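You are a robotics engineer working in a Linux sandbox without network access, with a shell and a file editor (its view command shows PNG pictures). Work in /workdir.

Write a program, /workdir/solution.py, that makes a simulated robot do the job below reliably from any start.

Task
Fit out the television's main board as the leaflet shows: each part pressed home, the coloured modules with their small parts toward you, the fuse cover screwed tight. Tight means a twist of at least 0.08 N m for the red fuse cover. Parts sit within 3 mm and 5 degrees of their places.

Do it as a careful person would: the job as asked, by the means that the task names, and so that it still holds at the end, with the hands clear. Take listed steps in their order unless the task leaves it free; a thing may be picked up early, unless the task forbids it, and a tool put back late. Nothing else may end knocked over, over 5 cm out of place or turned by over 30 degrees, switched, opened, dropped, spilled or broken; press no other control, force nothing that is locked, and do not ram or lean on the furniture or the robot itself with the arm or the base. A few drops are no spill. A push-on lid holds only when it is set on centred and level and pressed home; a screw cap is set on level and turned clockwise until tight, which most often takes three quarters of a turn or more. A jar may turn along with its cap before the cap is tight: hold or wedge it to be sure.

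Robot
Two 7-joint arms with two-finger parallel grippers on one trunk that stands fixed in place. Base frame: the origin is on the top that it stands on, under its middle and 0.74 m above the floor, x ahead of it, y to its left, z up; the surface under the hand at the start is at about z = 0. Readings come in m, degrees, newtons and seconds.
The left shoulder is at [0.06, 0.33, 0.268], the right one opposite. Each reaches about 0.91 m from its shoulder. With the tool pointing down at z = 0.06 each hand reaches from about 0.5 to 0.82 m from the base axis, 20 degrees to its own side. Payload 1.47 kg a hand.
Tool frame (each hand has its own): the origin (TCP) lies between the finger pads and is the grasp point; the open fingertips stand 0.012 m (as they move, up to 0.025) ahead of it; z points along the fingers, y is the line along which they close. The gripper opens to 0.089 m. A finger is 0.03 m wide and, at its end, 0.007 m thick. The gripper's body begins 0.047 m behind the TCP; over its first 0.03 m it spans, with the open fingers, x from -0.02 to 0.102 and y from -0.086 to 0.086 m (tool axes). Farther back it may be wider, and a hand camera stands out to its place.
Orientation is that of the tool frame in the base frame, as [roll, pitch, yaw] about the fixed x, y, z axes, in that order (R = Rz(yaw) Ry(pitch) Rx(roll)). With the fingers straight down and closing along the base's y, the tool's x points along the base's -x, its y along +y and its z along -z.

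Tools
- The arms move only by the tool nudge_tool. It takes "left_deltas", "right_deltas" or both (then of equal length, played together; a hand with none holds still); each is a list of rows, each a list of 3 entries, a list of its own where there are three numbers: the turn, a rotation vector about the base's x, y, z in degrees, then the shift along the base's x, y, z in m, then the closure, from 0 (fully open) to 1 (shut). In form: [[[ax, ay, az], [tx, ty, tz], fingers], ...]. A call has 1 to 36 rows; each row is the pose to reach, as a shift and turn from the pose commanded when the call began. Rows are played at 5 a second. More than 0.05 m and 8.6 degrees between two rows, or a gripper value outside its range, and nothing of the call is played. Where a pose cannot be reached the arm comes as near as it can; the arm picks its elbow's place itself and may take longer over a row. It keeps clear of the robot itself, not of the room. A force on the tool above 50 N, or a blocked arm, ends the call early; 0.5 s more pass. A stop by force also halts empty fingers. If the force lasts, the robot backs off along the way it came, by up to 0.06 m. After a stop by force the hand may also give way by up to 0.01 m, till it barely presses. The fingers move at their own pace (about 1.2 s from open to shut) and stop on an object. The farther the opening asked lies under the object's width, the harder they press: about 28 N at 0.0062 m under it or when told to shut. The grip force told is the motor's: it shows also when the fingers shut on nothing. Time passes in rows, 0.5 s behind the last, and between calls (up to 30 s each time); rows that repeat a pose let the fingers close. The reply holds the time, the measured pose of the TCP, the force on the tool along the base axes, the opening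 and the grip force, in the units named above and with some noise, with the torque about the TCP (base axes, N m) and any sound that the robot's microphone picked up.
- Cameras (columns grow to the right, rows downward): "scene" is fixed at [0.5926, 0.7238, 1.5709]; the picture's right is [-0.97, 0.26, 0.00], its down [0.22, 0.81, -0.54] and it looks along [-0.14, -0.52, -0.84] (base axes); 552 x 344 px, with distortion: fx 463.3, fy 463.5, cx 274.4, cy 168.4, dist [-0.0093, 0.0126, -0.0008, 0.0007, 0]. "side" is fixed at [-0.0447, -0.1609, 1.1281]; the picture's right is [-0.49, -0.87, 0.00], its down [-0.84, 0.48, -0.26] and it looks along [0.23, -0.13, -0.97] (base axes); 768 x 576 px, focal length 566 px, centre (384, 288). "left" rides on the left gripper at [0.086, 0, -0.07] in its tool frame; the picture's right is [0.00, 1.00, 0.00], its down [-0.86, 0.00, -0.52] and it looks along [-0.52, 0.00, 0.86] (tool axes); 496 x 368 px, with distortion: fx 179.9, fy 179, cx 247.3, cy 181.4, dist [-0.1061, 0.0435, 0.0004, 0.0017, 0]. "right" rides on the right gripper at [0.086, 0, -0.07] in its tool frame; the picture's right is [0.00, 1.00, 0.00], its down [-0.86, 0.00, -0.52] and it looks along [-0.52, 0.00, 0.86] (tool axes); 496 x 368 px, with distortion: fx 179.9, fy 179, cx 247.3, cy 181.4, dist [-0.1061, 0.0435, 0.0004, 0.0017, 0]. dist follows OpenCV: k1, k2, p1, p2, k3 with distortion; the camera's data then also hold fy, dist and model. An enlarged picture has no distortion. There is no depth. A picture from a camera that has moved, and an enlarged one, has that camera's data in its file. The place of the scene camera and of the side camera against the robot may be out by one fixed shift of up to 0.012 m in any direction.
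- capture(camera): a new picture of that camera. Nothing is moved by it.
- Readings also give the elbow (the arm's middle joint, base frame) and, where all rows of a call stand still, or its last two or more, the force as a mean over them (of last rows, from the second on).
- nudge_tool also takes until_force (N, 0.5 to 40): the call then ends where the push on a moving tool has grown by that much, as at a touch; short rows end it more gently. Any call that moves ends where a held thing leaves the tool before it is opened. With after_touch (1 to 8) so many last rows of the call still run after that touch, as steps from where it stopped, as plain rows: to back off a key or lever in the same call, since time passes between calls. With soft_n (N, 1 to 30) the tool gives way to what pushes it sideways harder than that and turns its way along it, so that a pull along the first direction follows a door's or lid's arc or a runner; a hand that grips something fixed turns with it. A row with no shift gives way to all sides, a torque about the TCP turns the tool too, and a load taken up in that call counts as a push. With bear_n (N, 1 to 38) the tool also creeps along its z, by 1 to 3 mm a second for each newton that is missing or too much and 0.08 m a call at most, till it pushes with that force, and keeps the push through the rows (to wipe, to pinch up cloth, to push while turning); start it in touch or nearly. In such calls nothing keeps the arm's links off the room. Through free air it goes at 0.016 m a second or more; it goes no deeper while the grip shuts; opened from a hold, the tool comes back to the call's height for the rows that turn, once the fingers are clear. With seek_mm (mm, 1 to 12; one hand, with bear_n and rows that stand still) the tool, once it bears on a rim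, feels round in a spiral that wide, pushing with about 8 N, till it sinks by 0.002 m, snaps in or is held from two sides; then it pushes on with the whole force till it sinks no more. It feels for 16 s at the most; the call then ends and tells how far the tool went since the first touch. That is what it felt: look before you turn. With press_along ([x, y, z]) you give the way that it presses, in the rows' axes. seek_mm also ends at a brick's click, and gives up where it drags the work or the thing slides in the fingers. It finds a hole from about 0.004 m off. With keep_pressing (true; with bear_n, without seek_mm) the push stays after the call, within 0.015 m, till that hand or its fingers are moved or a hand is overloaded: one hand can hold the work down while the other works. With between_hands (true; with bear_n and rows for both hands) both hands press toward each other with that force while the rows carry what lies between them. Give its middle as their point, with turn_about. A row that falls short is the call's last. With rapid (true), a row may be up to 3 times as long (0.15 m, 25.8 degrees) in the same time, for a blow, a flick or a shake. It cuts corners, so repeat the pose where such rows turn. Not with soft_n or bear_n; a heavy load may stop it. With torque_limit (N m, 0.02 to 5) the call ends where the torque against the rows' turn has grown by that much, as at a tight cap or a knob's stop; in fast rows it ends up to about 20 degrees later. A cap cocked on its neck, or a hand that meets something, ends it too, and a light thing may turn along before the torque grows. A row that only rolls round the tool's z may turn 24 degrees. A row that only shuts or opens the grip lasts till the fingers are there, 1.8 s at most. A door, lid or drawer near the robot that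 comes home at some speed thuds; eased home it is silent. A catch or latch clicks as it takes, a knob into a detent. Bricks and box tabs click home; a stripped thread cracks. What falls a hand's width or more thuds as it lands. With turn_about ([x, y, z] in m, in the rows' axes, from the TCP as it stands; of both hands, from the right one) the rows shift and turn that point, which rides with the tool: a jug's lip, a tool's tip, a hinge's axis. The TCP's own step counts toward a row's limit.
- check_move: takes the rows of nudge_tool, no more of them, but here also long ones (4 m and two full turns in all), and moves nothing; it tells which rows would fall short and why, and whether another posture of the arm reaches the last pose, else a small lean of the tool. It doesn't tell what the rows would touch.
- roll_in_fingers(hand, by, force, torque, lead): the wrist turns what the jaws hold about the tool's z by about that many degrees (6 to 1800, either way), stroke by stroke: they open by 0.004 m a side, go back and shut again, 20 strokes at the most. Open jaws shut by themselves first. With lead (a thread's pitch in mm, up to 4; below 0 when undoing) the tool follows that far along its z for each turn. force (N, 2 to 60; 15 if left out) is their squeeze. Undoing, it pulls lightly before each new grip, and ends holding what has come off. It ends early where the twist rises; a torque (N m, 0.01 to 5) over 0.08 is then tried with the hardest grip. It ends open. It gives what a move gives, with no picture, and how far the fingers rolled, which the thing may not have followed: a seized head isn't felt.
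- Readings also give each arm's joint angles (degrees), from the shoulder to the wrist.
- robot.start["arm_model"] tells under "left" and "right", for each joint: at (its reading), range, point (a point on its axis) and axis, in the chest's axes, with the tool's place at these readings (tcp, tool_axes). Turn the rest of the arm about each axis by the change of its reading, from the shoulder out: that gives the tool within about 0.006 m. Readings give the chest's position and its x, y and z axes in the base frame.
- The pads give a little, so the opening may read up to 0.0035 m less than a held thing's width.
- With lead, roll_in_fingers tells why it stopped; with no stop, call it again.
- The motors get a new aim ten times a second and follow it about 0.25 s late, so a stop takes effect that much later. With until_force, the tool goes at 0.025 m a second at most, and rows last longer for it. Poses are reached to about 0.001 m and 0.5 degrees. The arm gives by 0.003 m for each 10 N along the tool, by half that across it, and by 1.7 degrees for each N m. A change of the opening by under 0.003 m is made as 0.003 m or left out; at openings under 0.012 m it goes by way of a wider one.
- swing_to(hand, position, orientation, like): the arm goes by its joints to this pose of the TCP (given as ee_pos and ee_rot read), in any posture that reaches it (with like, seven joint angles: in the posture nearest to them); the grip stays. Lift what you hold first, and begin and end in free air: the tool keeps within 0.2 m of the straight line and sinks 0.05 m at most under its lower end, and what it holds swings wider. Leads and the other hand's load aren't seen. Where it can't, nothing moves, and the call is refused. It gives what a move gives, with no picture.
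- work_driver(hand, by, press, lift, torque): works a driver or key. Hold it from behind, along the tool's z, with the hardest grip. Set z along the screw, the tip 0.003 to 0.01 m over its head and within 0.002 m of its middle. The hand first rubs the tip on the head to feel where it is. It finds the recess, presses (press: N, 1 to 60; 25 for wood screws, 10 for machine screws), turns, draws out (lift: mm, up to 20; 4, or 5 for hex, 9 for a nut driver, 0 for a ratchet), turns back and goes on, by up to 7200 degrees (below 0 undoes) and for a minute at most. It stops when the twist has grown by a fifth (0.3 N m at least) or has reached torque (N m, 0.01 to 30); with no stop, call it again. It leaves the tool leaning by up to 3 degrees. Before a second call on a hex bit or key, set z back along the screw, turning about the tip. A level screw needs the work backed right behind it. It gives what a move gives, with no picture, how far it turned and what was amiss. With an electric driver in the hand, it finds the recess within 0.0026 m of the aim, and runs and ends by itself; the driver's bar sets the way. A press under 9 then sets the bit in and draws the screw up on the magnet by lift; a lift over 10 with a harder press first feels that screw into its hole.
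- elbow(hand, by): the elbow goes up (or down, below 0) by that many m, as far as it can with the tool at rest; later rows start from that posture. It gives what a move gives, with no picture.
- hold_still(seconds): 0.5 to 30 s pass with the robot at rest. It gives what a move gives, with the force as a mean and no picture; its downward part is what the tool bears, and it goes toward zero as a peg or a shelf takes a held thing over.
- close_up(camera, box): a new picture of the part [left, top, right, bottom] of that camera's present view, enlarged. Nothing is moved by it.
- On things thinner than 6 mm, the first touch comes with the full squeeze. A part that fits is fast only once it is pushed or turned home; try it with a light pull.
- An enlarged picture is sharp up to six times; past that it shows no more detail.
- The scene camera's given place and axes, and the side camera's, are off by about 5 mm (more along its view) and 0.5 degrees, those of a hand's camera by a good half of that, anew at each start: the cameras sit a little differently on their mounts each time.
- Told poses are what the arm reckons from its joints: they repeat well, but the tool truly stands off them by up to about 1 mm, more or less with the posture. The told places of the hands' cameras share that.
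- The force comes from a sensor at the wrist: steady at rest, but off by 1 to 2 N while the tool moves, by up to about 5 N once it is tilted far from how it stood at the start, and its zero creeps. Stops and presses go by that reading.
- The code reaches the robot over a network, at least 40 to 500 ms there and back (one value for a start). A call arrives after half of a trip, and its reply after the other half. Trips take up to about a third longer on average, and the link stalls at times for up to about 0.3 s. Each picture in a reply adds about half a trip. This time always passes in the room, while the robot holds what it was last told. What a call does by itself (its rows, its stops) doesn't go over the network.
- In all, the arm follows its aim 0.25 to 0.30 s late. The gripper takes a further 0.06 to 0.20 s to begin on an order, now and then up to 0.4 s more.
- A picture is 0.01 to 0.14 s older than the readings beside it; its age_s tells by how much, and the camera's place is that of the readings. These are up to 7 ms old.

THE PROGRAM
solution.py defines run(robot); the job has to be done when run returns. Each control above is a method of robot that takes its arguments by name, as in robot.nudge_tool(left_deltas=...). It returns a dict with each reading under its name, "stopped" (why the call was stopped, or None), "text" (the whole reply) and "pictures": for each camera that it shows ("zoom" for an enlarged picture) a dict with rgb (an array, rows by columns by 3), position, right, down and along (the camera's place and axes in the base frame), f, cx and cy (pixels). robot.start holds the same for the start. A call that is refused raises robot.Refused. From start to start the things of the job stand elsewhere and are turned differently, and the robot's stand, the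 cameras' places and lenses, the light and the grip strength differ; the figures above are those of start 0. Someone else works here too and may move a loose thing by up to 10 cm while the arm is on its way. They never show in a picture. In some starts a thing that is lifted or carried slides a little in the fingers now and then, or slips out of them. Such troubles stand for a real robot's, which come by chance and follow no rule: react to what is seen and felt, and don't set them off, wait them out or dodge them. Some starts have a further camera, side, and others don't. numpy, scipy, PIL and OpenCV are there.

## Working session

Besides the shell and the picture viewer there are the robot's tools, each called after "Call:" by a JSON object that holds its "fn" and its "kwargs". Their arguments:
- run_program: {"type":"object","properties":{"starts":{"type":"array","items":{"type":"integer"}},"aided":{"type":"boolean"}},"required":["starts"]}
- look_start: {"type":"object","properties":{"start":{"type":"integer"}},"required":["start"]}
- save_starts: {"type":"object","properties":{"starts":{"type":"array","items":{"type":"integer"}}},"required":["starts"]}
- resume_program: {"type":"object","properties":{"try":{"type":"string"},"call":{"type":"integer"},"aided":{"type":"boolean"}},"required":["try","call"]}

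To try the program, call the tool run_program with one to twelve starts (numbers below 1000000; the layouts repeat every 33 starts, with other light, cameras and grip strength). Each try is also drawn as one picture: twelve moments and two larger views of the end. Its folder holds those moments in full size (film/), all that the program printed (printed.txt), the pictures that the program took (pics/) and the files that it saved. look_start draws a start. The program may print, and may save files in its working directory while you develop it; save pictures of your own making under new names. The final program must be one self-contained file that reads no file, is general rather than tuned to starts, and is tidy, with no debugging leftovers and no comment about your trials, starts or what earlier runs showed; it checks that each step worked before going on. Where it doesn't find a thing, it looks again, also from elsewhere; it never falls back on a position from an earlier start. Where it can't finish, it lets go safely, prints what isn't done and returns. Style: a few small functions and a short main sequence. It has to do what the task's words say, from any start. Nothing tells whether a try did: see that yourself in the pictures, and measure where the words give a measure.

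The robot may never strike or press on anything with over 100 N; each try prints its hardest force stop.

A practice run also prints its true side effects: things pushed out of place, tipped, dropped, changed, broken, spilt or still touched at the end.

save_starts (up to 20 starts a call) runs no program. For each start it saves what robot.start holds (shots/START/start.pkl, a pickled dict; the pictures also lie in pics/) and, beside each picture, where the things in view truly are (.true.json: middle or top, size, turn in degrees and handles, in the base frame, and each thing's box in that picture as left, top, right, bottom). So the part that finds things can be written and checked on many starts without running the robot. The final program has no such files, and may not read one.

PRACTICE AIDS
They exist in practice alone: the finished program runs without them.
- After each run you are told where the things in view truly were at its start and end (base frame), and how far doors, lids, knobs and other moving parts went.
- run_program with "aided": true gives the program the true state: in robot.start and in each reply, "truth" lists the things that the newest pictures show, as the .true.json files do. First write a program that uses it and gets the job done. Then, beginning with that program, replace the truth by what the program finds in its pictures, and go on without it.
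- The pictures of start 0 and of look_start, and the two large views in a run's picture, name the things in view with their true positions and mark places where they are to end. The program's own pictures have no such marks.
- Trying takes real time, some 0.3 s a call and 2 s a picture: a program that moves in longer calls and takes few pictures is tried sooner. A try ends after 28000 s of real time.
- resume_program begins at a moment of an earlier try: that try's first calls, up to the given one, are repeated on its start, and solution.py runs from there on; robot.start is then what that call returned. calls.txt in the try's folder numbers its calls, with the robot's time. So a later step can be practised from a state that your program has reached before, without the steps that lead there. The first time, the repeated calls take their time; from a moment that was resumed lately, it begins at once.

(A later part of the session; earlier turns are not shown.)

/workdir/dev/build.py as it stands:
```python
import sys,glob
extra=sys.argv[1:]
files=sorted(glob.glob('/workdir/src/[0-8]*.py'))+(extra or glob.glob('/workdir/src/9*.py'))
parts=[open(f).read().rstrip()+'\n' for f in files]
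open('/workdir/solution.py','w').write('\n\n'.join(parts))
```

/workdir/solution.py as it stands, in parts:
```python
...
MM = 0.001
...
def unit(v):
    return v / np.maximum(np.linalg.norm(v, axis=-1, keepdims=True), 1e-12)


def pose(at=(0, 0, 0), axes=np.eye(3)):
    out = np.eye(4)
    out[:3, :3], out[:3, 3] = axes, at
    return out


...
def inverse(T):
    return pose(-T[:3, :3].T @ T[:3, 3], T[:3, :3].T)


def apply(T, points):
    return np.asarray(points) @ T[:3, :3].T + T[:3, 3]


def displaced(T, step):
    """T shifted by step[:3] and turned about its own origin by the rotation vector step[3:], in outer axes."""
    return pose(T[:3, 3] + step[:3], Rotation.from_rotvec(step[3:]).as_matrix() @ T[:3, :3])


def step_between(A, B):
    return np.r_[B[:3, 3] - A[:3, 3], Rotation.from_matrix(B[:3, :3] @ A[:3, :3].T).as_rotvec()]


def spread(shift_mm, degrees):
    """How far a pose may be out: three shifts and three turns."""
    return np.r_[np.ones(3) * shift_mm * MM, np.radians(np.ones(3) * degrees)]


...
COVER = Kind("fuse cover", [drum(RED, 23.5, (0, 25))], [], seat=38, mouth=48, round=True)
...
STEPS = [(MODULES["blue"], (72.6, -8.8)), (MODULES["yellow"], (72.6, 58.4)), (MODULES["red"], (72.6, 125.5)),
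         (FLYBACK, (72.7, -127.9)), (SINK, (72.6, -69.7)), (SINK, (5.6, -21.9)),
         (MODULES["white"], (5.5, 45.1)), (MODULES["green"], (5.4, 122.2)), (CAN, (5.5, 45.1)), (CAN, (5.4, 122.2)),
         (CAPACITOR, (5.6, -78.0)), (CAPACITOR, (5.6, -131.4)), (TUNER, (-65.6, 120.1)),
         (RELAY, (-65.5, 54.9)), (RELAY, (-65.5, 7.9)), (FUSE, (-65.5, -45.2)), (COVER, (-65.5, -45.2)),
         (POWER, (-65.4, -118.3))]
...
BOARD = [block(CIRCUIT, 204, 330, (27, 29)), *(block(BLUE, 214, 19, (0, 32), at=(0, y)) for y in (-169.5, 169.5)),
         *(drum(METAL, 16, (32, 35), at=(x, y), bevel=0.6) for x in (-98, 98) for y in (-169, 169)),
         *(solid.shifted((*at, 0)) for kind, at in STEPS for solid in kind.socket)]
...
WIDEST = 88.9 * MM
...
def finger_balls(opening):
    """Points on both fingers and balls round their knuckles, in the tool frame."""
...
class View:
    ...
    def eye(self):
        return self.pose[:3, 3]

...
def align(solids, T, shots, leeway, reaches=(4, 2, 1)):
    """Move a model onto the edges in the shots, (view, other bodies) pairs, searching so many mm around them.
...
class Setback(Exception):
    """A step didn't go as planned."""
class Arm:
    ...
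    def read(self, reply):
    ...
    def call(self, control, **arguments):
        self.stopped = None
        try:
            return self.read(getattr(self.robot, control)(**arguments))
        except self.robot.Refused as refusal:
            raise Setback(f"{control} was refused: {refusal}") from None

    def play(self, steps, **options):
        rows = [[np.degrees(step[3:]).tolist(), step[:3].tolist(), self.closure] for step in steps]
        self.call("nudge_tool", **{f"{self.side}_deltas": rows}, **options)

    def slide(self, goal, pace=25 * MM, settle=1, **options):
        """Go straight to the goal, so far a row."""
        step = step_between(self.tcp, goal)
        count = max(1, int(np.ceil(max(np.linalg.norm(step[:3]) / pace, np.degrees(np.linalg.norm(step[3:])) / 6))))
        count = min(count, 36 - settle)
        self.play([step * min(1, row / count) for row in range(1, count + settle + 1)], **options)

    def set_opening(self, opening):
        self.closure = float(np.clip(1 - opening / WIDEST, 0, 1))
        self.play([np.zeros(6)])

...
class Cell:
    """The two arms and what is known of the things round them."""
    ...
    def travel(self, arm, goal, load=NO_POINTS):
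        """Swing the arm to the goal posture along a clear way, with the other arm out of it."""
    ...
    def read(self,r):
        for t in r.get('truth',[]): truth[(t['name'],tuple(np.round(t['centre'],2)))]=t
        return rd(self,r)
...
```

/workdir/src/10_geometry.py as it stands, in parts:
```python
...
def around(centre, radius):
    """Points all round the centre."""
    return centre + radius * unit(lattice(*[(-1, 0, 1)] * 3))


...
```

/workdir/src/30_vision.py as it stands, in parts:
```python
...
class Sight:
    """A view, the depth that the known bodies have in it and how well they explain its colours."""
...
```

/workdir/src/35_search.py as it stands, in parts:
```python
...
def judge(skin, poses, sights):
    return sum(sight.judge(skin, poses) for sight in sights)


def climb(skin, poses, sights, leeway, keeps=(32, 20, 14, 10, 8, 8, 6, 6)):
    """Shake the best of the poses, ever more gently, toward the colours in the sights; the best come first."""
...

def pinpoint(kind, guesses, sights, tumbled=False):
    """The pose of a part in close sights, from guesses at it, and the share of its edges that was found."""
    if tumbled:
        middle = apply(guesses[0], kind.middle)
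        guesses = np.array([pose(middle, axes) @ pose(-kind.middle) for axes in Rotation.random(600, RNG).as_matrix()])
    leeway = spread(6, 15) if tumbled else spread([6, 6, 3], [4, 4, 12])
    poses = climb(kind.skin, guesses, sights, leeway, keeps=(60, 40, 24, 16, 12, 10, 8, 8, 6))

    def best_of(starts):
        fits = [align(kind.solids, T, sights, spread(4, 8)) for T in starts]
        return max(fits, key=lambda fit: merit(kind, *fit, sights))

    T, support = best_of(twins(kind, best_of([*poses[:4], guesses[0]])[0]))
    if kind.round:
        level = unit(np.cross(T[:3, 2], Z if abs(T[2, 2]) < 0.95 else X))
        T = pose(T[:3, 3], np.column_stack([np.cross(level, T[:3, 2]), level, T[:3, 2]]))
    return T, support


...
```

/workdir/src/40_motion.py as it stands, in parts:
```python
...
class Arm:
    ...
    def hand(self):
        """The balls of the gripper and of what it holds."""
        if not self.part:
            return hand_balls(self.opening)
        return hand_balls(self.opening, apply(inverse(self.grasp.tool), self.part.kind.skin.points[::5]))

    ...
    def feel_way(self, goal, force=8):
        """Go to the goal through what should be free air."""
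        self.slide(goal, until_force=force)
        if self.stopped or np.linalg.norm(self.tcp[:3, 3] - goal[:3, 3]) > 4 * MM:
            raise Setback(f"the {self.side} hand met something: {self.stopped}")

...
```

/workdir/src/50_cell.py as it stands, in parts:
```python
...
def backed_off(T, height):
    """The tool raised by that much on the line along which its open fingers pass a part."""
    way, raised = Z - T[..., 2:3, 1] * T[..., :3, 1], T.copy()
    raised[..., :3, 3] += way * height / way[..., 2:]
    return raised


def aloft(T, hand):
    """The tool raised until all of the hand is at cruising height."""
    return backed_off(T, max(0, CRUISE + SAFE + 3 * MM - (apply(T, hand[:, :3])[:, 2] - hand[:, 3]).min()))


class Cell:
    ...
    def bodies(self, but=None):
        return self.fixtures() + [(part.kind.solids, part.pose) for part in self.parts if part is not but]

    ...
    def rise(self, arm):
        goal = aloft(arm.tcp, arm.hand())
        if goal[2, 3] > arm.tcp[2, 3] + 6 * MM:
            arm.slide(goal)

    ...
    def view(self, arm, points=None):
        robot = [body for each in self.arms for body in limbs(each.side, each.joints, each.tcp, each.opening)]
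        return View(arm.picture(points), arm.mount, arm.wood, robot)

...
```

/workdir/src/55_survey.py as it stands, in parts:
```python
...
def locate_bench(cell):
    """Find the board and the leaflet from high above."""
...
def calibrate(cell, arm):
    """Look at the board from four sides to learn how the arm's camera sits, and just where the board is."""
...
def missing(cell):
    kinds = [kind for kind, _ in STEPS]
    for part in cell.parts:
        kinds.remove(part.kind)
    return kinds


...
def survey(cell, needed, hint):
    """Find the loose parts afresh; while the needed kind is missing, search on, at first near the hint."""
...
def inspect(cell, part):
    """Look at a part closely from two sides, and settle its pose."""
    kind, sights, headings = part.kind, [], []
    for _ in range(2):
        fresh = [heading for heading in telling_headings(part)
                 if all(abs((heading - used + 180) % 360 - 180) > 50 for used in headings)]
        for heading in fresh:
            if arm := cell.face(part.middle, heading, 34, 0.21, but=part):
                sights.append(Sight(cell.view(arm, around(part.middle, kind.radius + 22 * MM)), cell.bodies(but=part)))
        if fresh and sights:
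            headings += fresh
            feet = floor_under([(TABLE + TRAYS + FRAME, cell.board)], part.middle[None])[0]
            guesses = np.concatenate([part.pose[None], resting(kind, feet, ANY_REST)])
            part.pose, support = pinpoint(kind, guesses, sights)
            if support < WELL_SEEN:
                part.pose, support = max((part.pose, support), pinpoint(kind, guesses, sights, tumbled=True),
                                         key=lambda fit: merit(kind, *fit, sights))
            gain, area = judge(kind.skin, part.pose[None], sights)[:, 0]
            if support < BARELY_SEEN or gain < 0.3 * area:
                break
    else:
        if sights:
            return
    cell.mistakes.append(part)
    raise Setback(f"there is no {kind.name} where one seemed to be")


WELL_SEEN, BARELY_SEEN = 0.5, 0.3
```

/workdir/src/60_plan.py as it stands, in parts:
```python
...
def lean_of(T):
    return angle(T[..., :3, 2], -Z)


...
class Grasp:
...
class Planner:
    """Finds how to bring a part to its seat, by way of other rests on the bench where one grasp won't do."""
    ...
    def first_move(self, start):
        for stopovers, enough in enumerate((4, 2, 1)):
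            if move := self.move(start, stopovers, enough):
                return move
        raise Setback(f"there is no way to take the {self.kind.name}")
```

```bash
cd /workdir && export OMP_NUM_THREADS=1 OPENBLAS_NUM_THREADS=1; (python3 dev/cover.py b > dev/cover.log 2>&1 &) ; sleep 3
cat > src/70_handle.py <<'E'
# ---------------------------------------------------------------- handling a part

GIVE = 0.3 * MM         # how far the arm gives for each newton
PRESS = 38.0


def raised(T, height):
    return pose(height * Z) @ T


def sight_of(cell, arm, part, margin=18 * MM):
    return Sight(cell.view(arm, around(part.middle, part.kind.radius + margin)), cell.bodies(but=part))


def take(cell, part, move):
    """Go to the part, make sure that it is still there, grip it and lift it."""
    arm, kind, grasp = move.arm, part.kind, move.grasp
    cell.travel(arm, move.take.joints)
    arm.set_opening(WIDEST)
    sights = [sight_of(cell, arm, part)]
    fingers = apply(part.pose @ grasp.tool, finger_balls(WIDEST)[:, :3])
    height = apply(part.pose, kind.corners)[:, 2].max() - fingers[:, 2].min() + 15 * MM
    arm.set_opening(move.take.opening)
    arm.feel_way(backed_off(part.pose @ grasp.tool, height))
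    sights.append(sight_of(cell, arm, part))
    T, support = align(kind.solids, part.pose, sights, spread([2, 2, 1], [1.5, 1.5, 3]), (2.5, 1.2, 0.8))
    if support < BARELY_SEEN or not colours_agree(kind, T, sights[1:]):
        raise Setback(f"the {kind.name} isn't where it was")
    part.pose = unspun(kind, T, part.pose)
    arm.feel_way(part.pose @ grasp.tool)
    arm.grasp = Grasp(inverse(part.pose) @ arm.tcp, grasp.width)
    arm.set_opening(0)
    if not -4.5 * MM < arm.opening - grasp.width < 1.5 * MM:
        arm.set_opening(move.take.opening)
        raise Setback(f"the fingers didn't close well on the {kind.name}")
    arm.part, arm.grasp = part, Grasp(centred(arm.grasp.tool, grasp.tool), grasp.width)
    arm.feel_way(aloft(arm.tcp, arm.hand()), force=20)


def centred(tool, planned):
    """The grasp once the fingers have squared the part up between them."""
    step = step_between(planned, tool)
    closing = planned[:3, 1]
    return displaced(planned, np.r_[step[:3] - closing * (step[:3] @ closing), closing * (step[3:] @ closing)])


def check_hold(cell, arm):
    """See how the part sits in the fingers, since it may have slid."""
    part, kind, axes = arm.part, arm.part.kind, arm.tcp[:3, :3]
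    part.pose = expected = arm.tcp @ inverse(arm.grasp.tool)
    sights, pivot = [sight_of(cell, arm, part)], arm.tcp[:3, 3] + 15 * MM * axes[:, 2] - expected[:3, 3]
    fits = [align(kind.solids, expected, sights, spread([0.6, 0.4, 0.6], [0.4, 1.5, 0.4], axes, pivot), (1.5, 0.8, 0.5))]
    slid = climb(kind.skin, expected[None], sights, spread([4, 0, 4], [0, 8, 0], axes), keeps=(1, 6, 6, 5, 4, 4, 3))
    fits += [align(kind.solids, T, sights, spread([3, 0.4, 3], [0.4, 6, 0.4], axes, pivot), (3, 1.5, 0.8, 0.5))
             for T in (expected, *slid[:2])]
    part.pose, support = max(fits, key=lambda fit: fit[1] + 0.06 * (fit is fits[0]))
    part.pose = unspun(kind, part.pose, expected)
    arm.grasp = Grasp(inverse(part.pose) @ arm.tcp, arm.grasp.width)
    return support


def lower(arm, depth, force, pace, **options):
    """Go down that far, or until the push has grown by that force."""
    arm.slide(raised(arm.tcp, -depth), pace, until_force=force, **options)


def let_go(cell, arm, opening, rest):
    """Take the push off, open the fingers and lift the hand away."""
    arm.play([np.r_[Z * max(0, arm.force[2] - rest - 1) * GIVE, 0, 0, 0]])
    part, arm.part = arm.part, None
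    part.pose = arm.tcp @ inverse(arm.grasp.tool)
    arm.set_opening(opening)
    cell.rise(arm)


def set_down(cell, arm, put):
    """Carry the part to a place on the bench and leave it there."""
    cell.travel(arm, put.joints)
    check_hold(cell, arm)
    tool = put.pose @ arm.grasp.tool
    arm.feel_way(aloft(tool, arm.hand()))
    arm.feel_way(raised(tool, 5 * MM))
    rest = arm.force[2]
    lower(arm, 12 * MM, 2.5, 1 * MM)
    let_go(cell, arm, put.opening, rest)


def socket_sight(cell, arm, seat):
    sight = Sight(cell.view(arm, around(seat[:3, 3] + 8 * MM * Z, 70 * MM)), cell.bodies(but=arm.part))
    sight.add([(arm.part.kind.solids, arm.tcp @ inverse(arm.grasp.tool))])
    return sight


def line_up(cell, arm, seat, sights):
    """Bring the part just over its socket; returns the tool's pose once the part is home."""
    kind = arm.part.kind
    height = (kind.mouth - kind.seat) * MM
    arm.feel_way(raised(seat @ arm.grasp.tool, height + 14 * MM))
    check_hold(cell, arm)
    leeway = spread(1.2, 0.15, pivot=seat[:3, 3] - cell.board[:3, 3])
    board, support = align(BOARD, cell.board, [*sights, socket_sight(cell, arm, seat)], leeway, (2, 1, 0.6))
    if support < BARELY_SEEN:
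        raise Setback(f"the socket for the {kind.name} isn't to be seen")
    home = pose(apply(board @ inverse(cell.board), seat[:3, 3]), seat[:3, :3]) @ arm.grasp.tool
    arm.feel_way(raised(home, height + 4 * MM))
    arm.slide(raised(home, height + 3 * MM))
    return home


def push_home(arm, home):
    """Slide the part into its socket and press; tells whether it snapped in."""
    lower(arm, arm.tcp[2, 3] - home[2, 3] + 16 * MM, PRESS, 3 * MM, soft_n=2)
    return "snap" in arm.heard


def screw_home(arm, home):
    """Set the cover on its thread and turn it clockwise; tells whether it came tight."""
    lower(arm, arm.tcp[2, 3] - home[2, 3] + 2 * MM, 4, 1 * MM, soft_n=2)
    arm.part = None
    reply = arm.call("roll_in_fingers", hand=arm.side, by=900, force=20, torque=0.14, lead=2)
    return "tight" in reply["text"]


def insert(cell, arm, put):
    """Carry the part to its socket and make it fast there."""
    part = arm.part
    cell.travel(arm, put.joints)
    sights = [socket_sight(cell, arm, put.pose)]
    home = line_up(cell, arm, put.pose, sights)
    rest = arm.force[2]
    fast = (screw_home if part.kind is COVER else push_home)(arm, home)
    arm.part = part
    let_go(cell, arm, put.opening, rest)
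    if not fast:
        raise Setback(f"the {part.kind.name} didn't go home")
    part.pose, part.home = put.pose, True
E
cat > src/80_job.py <<'E'
# ---------------------------------------------------------------- the job

def fit(cell, kind, seat):
    """Fetch a part of that kind and put it in its seat."""
    part = min((part for part in cell.parts if part.kind is kind and not part.home),
               key=lambda part: np.linalg.norm(part.middle - seat[:3, 3]), default=None)
    if part is None:
        raise Setback(f"no {kind.name} was found")
    for _ in range(6):
        inspect(cell, part)
        move = Planner(cell, part, seat).first_move(part.pose)
        take(cell, part, move)
        if not move.stopovers:
            return insert(cell, move.arm, move.put)
        set_down(cell, move.arm, move.put)
    raise Setback(f"the {kind.name} won't stand")
E
python3 - <<'E'
def sub(f,a,b):
    s=open(f).read(); assert a in s,(f,a); open(f,'w').write(s.replace(a,b,1))
sub('src/35_search.py','''    if kind.round:
        level = unit(np.cross(T[:3, 2], Z if abs(T[2, 2]) < 0.95 else X))
        T = pose(T[:3, 3], np.column_stack([np.cross(level, T[:3, 2]), level, T[:3, 2]]))
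    return T, support
''','''    level = np.cross(T[:3, 2], Z if abs(T[2, 2]) < 0.95 else X)
    return unspun(kind, T, pose(axes=np.column_stack([X, level, Z]))), support
''')
sub('src/35_search.py','''def pinpoint(''','''def colours_agree(kind, T, sights):
    gain, area = judge(kind.skin, T[None], sights)[:, 0]
    return gain >= 0.3 * area


def unspun(kind, T, like):
    """The pose, with a round part turned about its axis so that its y lies as in the other pose."""
    x = unit(np.cross(like[:3, 1], T[:3, 2]))
    return pose(T[:3, 3], np.column_stack([x, np.cross(T[:3, 2], x), T[:3, 2]])) if kind.round else T


def pinpoint(''')
sub('src/55_survey.py','''            gain, area = judge(kind.skin, part.pose[None], sights)[:, 0]
            if support < BARELY_SEEN or gain < 0.3 * area:
''','''            if support < BARELY_SEEN or not colours_agree(kind, part.pose, sights):
''')
E
cat > dev/hooks.py <<'E'
# dev only: logging and recording
import time,os,pickle,traceback,functools,re
np.set_printoptions(precision=1,suppress=True,linewidth=220)
REPLAY=globals().get('REPLAY')
LOG=open('log.txt' if not REPLAY else '/tmp/replay.log','w'); NOW=[0,0]; TRUTH={}
START=int(os.getcwd().split('start')[-1]) if not REPLAY else REPLAY
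def P(*a): print('%4d %5.0f'%tuple(NOW),*a,file=LOG,flush=True)
def S6(A,B,axes=np.eye(3)): s=step_between(A,B); return np.r_[s[:3]@axes*1e3,np.degrees(s[3:]@axes)]
def PS(T,k): return '%s z%s y%s'%(apply(T,k.middle)*1e3,(T[:3,2]*100).round().astype(int),(T[:3,1]*100).round().astype(int))
class Recorder:
    def __init__(s,robot):
        s.r=robot; s.Refused=robot.Refused; s.start=robot.start; s.f=open('rec.pkl','wb') if not REPLAY else None; s.dump(('start',{},s.slim(robot.start,True)))
    def slim(s,r,all=False):
        r=dict(r); r['pictures']={k:{**p,'rgb':cv2.imencode('.png',p['rgb'])[1]} for k,p in r.get('pictures',{}).items() if all or k=='zoom'} if s.f else {}
        return r
    def dump(s,x):
        if s.f: pickle.dump(x,s.f); s.f.flush()
    def __getattr__(s,name):
        def f(**kw):
            try: r=getattr(s.r,name)(**kw)
            except s.Refused as e:
                NOW[0]+=1; s.dump((name,kw,str(e))); P('   REFUSED',name,e); raise
            NOW[0]+=1; NOW[1]=r.get('t',NOW[1]); s.dump((name,kw,s.slim(r)))
            for t in r.get('truth',[]): TRUTH.setdefault(t['name'],{})[tuple(np.round(t['centre'],2))]=t
            TRUTH['last']=r.get('truth',[])
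            h=[l for l in r.get('text','').split('\n') if l.startswith('heard')]
            if r.get('stopped') or h: P('   .',name,str(r.get('stopped'))[:150],h)
            if name=='roll_in_fingers' or 'seek_mm' in kw: P('   text',re.sub(r'\n(left|right|chest|t:)[^\n]*','','\n'+r['text']).replace('\n',' | ')[:700])
            return r
        return f
def near_truth(part):
    ts=[t for t in TRUTH.get('last',[]) if np.linalg.norm(np.array(t['centre'])-part.middle)<.02]
    return ' '.join('T[%s %s %s %s %s]'%(t['name'][:6],(part.middle-t['centre'])*1e3,t['yaw'],t['tilt'],t['foot_top_z']) for t in ts)
def wrap(name,after=None,before=None,owner=None):
    f=getattr(owner,name) if owner else globals()[name]
    def g(*a,**k):
        pre=before(*a,**k) if before else None; t=time.process_time()
        r=f(*a,**k)
        if after:
            m=after(r,pre,*a,**k)
            if m is not None: P(name,'(%.1fs)'%(time.process_time()-t),m)
        return r
    setattr(owner,name,g) if owner else globals().__setitem__(name,g)
wrap('locate_bench',lambda r,p,c:'%s leaflet %s'%(c.board[:3,3]*1e3,(inverse(c.board)@c.leaflet)[:3,3]*1e3))
wrap('calibrate',lambda r,p,c,a:'%s mount %s board %s'%(a.side,S6(np.eye(4),a.mount),S6(np.eye(4),c.board)))
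wrap('survey',lambda r,p,c,*a:'missing %s '%[k.name for k in missing(c)]+'; '.join('%s %s'%(q.kind.name[:6],(q.middle*1e3).round().astype(int)) for q in c.parts if not q.home))
wrap('pinpoint',lambda r,p,k,g,s,tumbled=False:'  %s %s sup %.2f gain %s%s'%(k.name,PS(r[0],k),r[1],judge(k.skin,r[0][None],s)[:,0].round(),' tumbled'*tumbled))
wrap('inspect',lambda r,p,c,q:'%s %s moved %s %s'%(q.kind.name,PS(q.pose,q.kind),(q.middle-p)*1e3,near_truth(q)),lambda c,q:q.middle)
wrap('first_move',lambda m,p,s,T:'%s stopovers %d cost %.1f lean %.0f/%.0f w %.1f open %.0f/%.0f tool %s to %s'%(m.arm.side,m.stopovers,m.cost,lean_of(T@m.grasp.tool),lean_of(m.put.pose@m.grasp.tool),m.grasp.width*1e3,m.take.opening*1e3,m.put.opening*1e3,m.grasp.tool[:3,3]*1e3,m.put.pose[:3,3]*1e3),owner=Planner)
wrap('take',lambda r,p,c,q,m:'refined %s opening %.1f'%(S6(p,q.pose),m.arm.opening*1e3),lambda c,q,m:q.pose)
wrap('check_hold',lambda r,p,c,a:'  sup %.2f change %s'%(r,S6(inverse(p),inverse(a.grasp.tool))),lambda c,a:a.grasp.tool)
wrap('line_up',lambda r,p,c,a,seat,s:'  socket %s off %s'%(S6(seat@a.grasp.tool,r)[:3],S6(r,a.tcp)))
wrap('lower',lambda r,p,a,d,f,*x,**k:'  %s by %s force %s foot z %.1f %s'%(f,S6(p[0],a.tcp),a.force-p[1],(a.tcp@inverse(a.grasp.tool))[2,3]*1e3,a.heard),lambda a,*x,**k:(a.tcp,a.force))
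wrap('let_go',lambda r,p,c,a,*x:'  %s %s'%(PS(p.pose,p.kind),near_truth(p)),lambda c,a,*x:a.part)
_init=Setback.__init__
def _sb(s,m): _init(s,m); P('SETBACK',m)
Setback.__init__=_sb
E
cat > dev/s9.py <<'E'
SUBSETS=[(0,6,8),(3,15,16),(4,10),(12,13,17)]
def run(robot):
    cell=Cell(Recorder(robot)); t0=time.time()
    try:
        locate_bench(cell)
        for a in cell.arms: calibrate(cell,a)
        survey(cell,STEPS[0][0],cell.board[:3,3])
        for i in SUBSETS[START%4]:
            kind,at=STEPS[i]; P('==== STEP',i,kind.name)
            try: fit(cell,kind,cell.board@pose(np.r_[at,kind.seat]*MM))
            except Setback as e:
                for a in cell.arms:
                    if a.part: return
    except Exception: P(traceback.format_exc())
    finally: P('END wall %.0f cpu %.0f'%(time.time()-t0,time.process_time()))
E
python3 dev/build.py dev/hooks.py dev/s9.py && python3 -c "import ast;ast.parse(open('solution.py').read())"; sleep 420; sed 's/ [lr][01]//g' dev/cover.log
```

```text
0 1 26.1 4.5  r2!heat - r2!rela!fuse r2!powe
0 0 26.7 5.2  r2!heat - r2!capa r2!capa r2!rela!fuse
1 0 17.2 3.6  - r2!capa l2!tune FAIL:relay[-131. -138.    9.] - r2!powe
1 1 18.2 3.8  r2!flyb - r2!capa r2!capa l2!rela - r2!powe
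2 1 18.9 4.0  r2!heat - r2!capa r2!tune
2 0 21.6 4.2  r2!heat - r2!tune r2!rela r2!powe
3 0 19.3 3.8  r2!heat r2!heat r2!capa r2!tune -!fuse
3 1 21.7 3.8  r2!flyb r2!heat r2!capa r2!rela r2!rela -!fuse
4 0 17.8 3.7  r2!heat r2!heat r2!capa l2!tune FAIL:relay[-237.   10.    9.] r2!rela - -
4 1 17.3 3.7  r2!heat l2!tune FAIL:relay[-237.   10.    9.] - -
5 0 17.6 3.7  r2!heat - r2!tune r2!rela - r2!powe
5 1 16.8 3.2  - r2!rela -
6 0 20.2 3.9  l2!flyb r2!heat - l2!powe
6 1 21.5 4.0  - r2!capa l2!capa r2!rela r2!rela l2!powe
7 0 18.3 4.0  r2!flyb - - r2!powe
7 1 18.2 3.6  - r2!tune r2!rela - r2!powe
8 0 20.1 4.0  r2!heat r2!capa l2!rela -!fuse
8 1 21.4 3.9  r2!heat r2!capa l2!rela -!fuse r2!powe
9 0 22.0 4.1  r2!flyb r2!heat - l2!capa
9 1 18.8 3.3  r2!flyb r2!heat - l2!rela FAIL:relay[ -42. -201.    9.]
10 0 18.2 4.3  - l2!capa r2!rela - r2!powe
10 1 18.4 4.5  - l2!capa r2!capa l2!tune - r2!powe
11 0 18.3 3.6  - l2!rela - r2!powe
11 1 18.3 3.9  - r2!capa - l2!powe
12 0 18.7 4.0  r2!flyb r2!heat l2!tune FAIL:relay[-110. -202.    9.] - -
12 1 18.1 3.3  r2!flyb r2!heat r2!heat FAIL:relay[-110. -202.    9.] - -
13 0 20.0 4.2  r2!heat - l2!capa r2!rela -
13 1 19.9 3.6  r2!heat - r2!capa r2!rela r2!rela -
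14 1 18.0 3.4  l2!flyb - r2!capa l2!tune -
14 0 19.2 4.3  l2!heat - r2!capa r2!capa - r2!powe
15 1 18.6 4.0  l2!heat - r2!capa l2!rela
15 0 20.3 4.7  r2!flyb - r2!capa l2!powe
16 1 18.7 4.1  r2!flyb - l2!capa r2!rela l2!rela - l2!powe
16 0 20.2 4.8  r2!flyb - l2!capa r2!capa r2!tune r2!rela l2!rela -
17 1 18.5 4.2  r2!heat - l2!capa l2!rela -
17 0 18.9 3.5  - FAIL:shiel[243. 246.  27.] r2!capa r2!tune l2!rela - l2!powe
18 0 20.3 4.3  r2!flyb l2!heat - l2!rela
18 1 21.5 4.6  l2!heat - r2!capa l2!capa l2!tune r2!rela r2!powe
19 0 19.0 4.2  r2!heat - l2!capa l2!capa r2!rela -
19 1 19.9 3.4  l2!flyb r2!heat - l2!capa r2!rela - l2!powe
20 0 19.0 4.4  - r2!capa l2!rela - r2!powe
20 1 18.9 3.6  r2!flyb r2!heat - - r2!powe
```

Call:
{"fn": "run_program", "kwargs": {"starts": [0,1,2,3], "aided": true}}

```text
start 0: the program ran to its end; ended at 217 s after 132 calls; force stops 0; side effects: none; picture: runs/014_start0/film.png
truly, at the start (base frame, m): long fuse middle [0.237, -0.675, 0.022], turned -90.0 degrees; copper shield can middle [0.037, -0.096, 0.027], turned 6.0 degrees; copper shield can middle [0.466, -0.112, 0.027], turned -21.0 degrees; red plug-in module middle [0.297, -0.008, 0.032], turned -90.0 degrees; yellow plug-in module middle [0.237, 0.078, 0.032], turned -90.0 degrees; blue plug-in module middle [0.357, 0.078, 0.032], turned -90.0 degrees; green plug-in module middle [0.357, -0.008, 0.032], turned -90.0 degrees; white plug-in module middle [0.297, 0.078, 0.032], turned -90.0 degrees; tuner module middle [0.44, 0.119, 0.009], turned 94.0 degrees; orange relay middle [0.094, -0.433, 0.009], turned 73.0 degrees; orange relay middle [0.556, -0.543, 0.009], turned 178.0 degrees; flyback transformer middle [0.528, -0.655, 0.016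], turned -70.0 degrees; power transformer middle [0.116, -0.67, 0.018], turned -19.0 degrees; smoothing capacitor middle [0.325, -0.511, 0.012], turned -81.0 degrees; smoothing capacitor middle [0.464, -0.471, 0.012], turned 134.0 degrees; heat sink middle [0.456, -0.244, 0.009], turned 50.0 degrees
truly, at the end (base frame, m): copper shield can middle [0.037, -0.096, 0.027], turned 6.0 degrees; copper shield can middle [0.315, -0.245, 0.055], turned -90.0 degrees; red plug-in module middle [0.297, -0.008, 0.032], turned -90.0 degrees; yellow plug-in module middle [0.237, 0.078, 0.032], turned -90.0 degrees; blue plug-in module middle [0.381, -0.299, 0.054], turned -90.0 degrees; green plug-in module middle [0.357, -0.008, 0.032], turned -90.0 degrees; white plug-in module middle [0.314, -0.245, 0.054], turned -90.0 degrees; tuner module middle [0.44, 0.119, 0.009], turned 94.0 degrees; orange relay middle [0.094, -0.433, 0.009], turned 73.0 degrees; orange relay middle [0.556, -0.543, 0.009], turned 178.0 degrees; flyback transformer middle [0.528, -0.655, 0.016], turned -70.0 degrees; power transformer middle [0.116, -0.67, 0.018], turned -19.0 degrees; smoothing capacitor middle [0.325, -0.511, 0.012], turned -81.0 degrees; smoothing capacitor middle [0.464, -0.471, 0.012], turned 134.0 degrees; heat sink middle [0.456, -0.244, 0.009], turned 50.0 degrees; heat sink middle [0.455, -0.362, 0.009], turned 158.0 degrees

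start 1: the program ran to its end; ended at 275 s after 153 calls; force stops 0; side effects: none; picture: runs/014_start1/film.png
truly, at the start (base frame, m): long fuse middle [0.287, -0.525, 0.022], turned -90.0 degrees; copper shield can middle [0.508, -0.008, 0.027], turned -175.0 degrees; copper shield can middle [0.422, 0.305, 0.027], turned 103.0 degrees; red plug-in module middle [0.347, 0.142, 0.032], turned -90.0 degrees; yellow plug-in module middle [0.287, 0.228, 0.032], turned -90.0 degrees; blue plug-in module middle [0.407, 0.228, 0.032], turned -90.0 degrees; green plug-in module middle [0.407, 0.142, 0.032], turned -90.0 degrees; white plug-in module middle [0.347, 0.228, 0.032], turned -90.0 degrees; tuner module middle [0.521, 0.165, 0.009], turned 40.0 degrees; orange relay middle [0.229, -0.278, 0.009], turned 101.0 degrees; orange relay middle [0.52, -0.463, 0.009], turned -133.0 degrees; flyback transformer middle [0.525, -0.389, 0.016], turned -82.0 degrees; power transformer middle [0.678, -0.437, 0.018], turned 46.0 degrees; smoothing capacitor middle [0.294, -0.601, 0.012], turned -118.0 degrees; smoothing capacitor middle [0.535, -0.221, 0.012], turned 78.0 degrees; heat sink middle [0.207, -0.333, 0.009], turned 10.0 degrees
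truly, at the end (base frame, m): long fuse middle [0.287, -0.525, 0.022], turned -90.0 degrees; copper shield can middle [0.508, -0.008, 0.027], turned -175.0 degrees; copper shield can middle [0.422, 0.305, 0.027], turned 103.0 degrees; red plug-in module middle [0.347, 0.142, 0.032], turned -90.0 degrees; yellow plug-in module middle [0.287, 0.228, 0.032], turned -90.0 degrees; blue plug-in module middle [0.407, 0.228, 0.032], turned -90.0 degrees; green plug-in module middle [0.407, 0.142, 0.032], turned -90.0 degrees; white plug-in module middle [0.347, 0.228, 0.032], turned -90.0 degrees; tuner module middle [0.521, 0.165, 0.009], turned 40.0 degrees; orange relay middle [0.229, -0.278, 0.009], turned 101.0 degrees; orange relay middle [0.52, -0.463, 0.009], turned -133.0 degrees; flyback transformer middle [0.431, -0.268, 0.06], turned 90.0 degrees; power transformer middle [0.678, -0.437, 0.018], turned 46.0 degrees; smoothing capacitor middle [0.294, -0.601, 0.012], turned -118.0 degrees; smoothing capacitor middle [0.535, -0.221, 0.012], turned 78.0 degrees; heat sink middle [0.207, -0.333, 0.009], turned 10.0 degrees

start 2: the program ran to its end; ended at 342 s after 175 calls; force stops 0; side effects: none; picture: runs/014_start2/film.png
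truly, at the start (base frame, m): long fuse middle [0.287, -0.325, 0.022], turned -90.0 degrees; copper shield can middle [0.5, 0.511, 0.027], turned 97.0 degrees; copper shield can middle [0.131, 0.475, 0.027], turned -122.0 degrees; red plug-in module middle [0.347, 0.342, 0.032], turned -90.0 degrees; yellow plug-in module middle [0.287, 0.428, 0.032], turned -90.0 degrees; blue plug-in module middle [0.407, 0.428, 0.032], turned -90.0 degrees; green plug-in module middle [0.407, 0.342, 0.032], turned -90.0 degrees; white plug-in module middle [0.347, 0.428, 0.032], turned -90.0 degrees; tuner module middle [0.406, 0.272, 0.012], turned -86.0 degrees; orange relay middle [0.131, -0.213, 0.009], turned 38.0 degrees; orange relay middle [0.666, -0.209, 0.009], turned 136.0 degrees; flyback transformer middle [0.353, -0.177, 0.022], turned -105.0 degrees; power transformer middle [0.399, -0.428, 0.018], turned -68.0 degrees; smoothing capacitor middle [0.505, -0.127, 0.012], turned 19.0 degrees; smoothing capacitor middle [0.422, -0.245, 0.013], turned 131.0 degrees; heat sink middle [0.483, -0.049, 0.009], turned 165.0 degrees
truly, at the end (base frame, m): long fuse middle [0.287, -0.325, 0.022], turned -90.0 degrees; copper shield can middle [0.5, 0.511, 0.027], turned 97.0 degrees; copper shield can middle [0.131, 0.475, 0.027], turned -122.0 degrees; red plug-in module middle [0.347, 0.342, 0.032], turned -90.0 degrees; yellow plug-in module middle [0.287, 0.428, 0.032], turned -90.0 degrees; blue plug-in module middle [0.407, 0.428, 0.032], turned -90.0 degrees; green plug-in module middle [0.407, 0.342, 0.032], turned -90.0 degrees; white plug-in module middle [0.347, 0.428, 0.032], turned -90.0 degrees; tuner module middle [0.406, 0.272, 0.012], turned -86.0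 degrees; orange relay middle [0.131, -0.213, 0.009], turned 38.0 degrees; orange relay middle [0.666, -0.209, 0.009], turned 136.0 degrees; flyback transformer middle [0.353, -0.177, 0.022], turned -105.0 degrees; power transformer middle [0.399, -0.428, 0.018], turned -68.0 degrees; smoothing capacitor middle [0.365, -0.018, 0.049], turned 30.0 degrees; smoothing capacitor middle [0.422, -0.245, 0.013], turned 131.0 degrees; heat sink middle [0.582, -0.227, 0.017], turned 65.0 degrees

start 3: the program ran to its end; ended at 369 s after 229 calls; force stops 0; side effects: none; picture: runs/014_start3/film.png
truly, at the start (base frame, m): copper shield can middle [0.583, 0.071, 0.027], turned -144.0 degrees; copper shield can middle [0.161, -0.051, 0.027], turned -34.0 degrees; red plug-in module middle [0.347, -0.058, 0.032], turned -90.0 degrees; yellow plug-in module middle [0.287, 0.028, 0.032], turned -90.0 degrees; blue plug-in module middle [0.407, 0.028, 0.032], turned -90.0 degrees; green plug-in module middle [0.407, -0.058, 0.032], turned -90.0 degrees; white plug-in module middle [0.347, 0.028, 0.032], turned -90.0 degrees; tuner module middle [0.106, 0.078, 0.009], turned -54.0 degrees; orange relay middle [0.211, -0.707, 0.009], turned -177.0 degrees; orange relay middle [0.166, -0.399, 0.009], turned 40.0 degrees; flyback transformer middle [0.597, -0.681, 0.016], turned -125.0 degrees; power transformer middle [0.456, -0.628, 0.018], turned -149.0 degrees; smoothing capacitor middle [0.458, -0.79, 0.012], turned 56.0 degrees; smoothing capacitor middle [0.364, -0.8, 0.013], turned -116.0 degrees; heat sink middle [0.61, -0.758, 0.009], turned 147.0 degrees; heat sink middle [0.154, -0.569, 0.009], turned -141.0 degrees
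truly, at the end (base frame, m): long fuse middle [0.287, -0.725, 0.022], turned -90.0 degrees; copper shield can middle [0.583, 0.071, 0.027], turned -144.0 degrees; copper shield can middle [0.161, -0.051, 0.027], turned -34.0 degrees; red plug-in module middle [0.347, -0.058, 0.032], turned -90.0 degrees; yellow plug-in module middle [0.287, 0.028, 0.032], turned -90.0 degrees; blue plug-in module middle [0.407, 0.028, 0.032], turned -90.0 degrees; green plug-in module middle [0.407, -0.058, 0.032], turned -90.0 degrees; white plug-in module middle [0.347, 0.028, 0.032], turned -90.0 degrees; tuner module middle [0.295, -0.22, 0.053], turned -90.0 degrees; orange relay middle [0.211, -0.707, 0.009], turned -177.0 degrees; orange relay middle [0.166, -0.399, 0.009], turned 40.0 degrees; flyback transformer middle [0.597, -0.681, 0.016], turned -125.0 degrees; power transformer middle [0.294, -0.458, 0.052], turned -91.0 degrees; smoothing capacitor middle [0.458, -0.79, 0.012], turned 56.0 degrees; smoothing capacitor middle [0.364, -0.8, 0.013], turned -116.0 degrees; heat sink middle [0.61, -0.758, 0.009], turned 147.0 degrees
```

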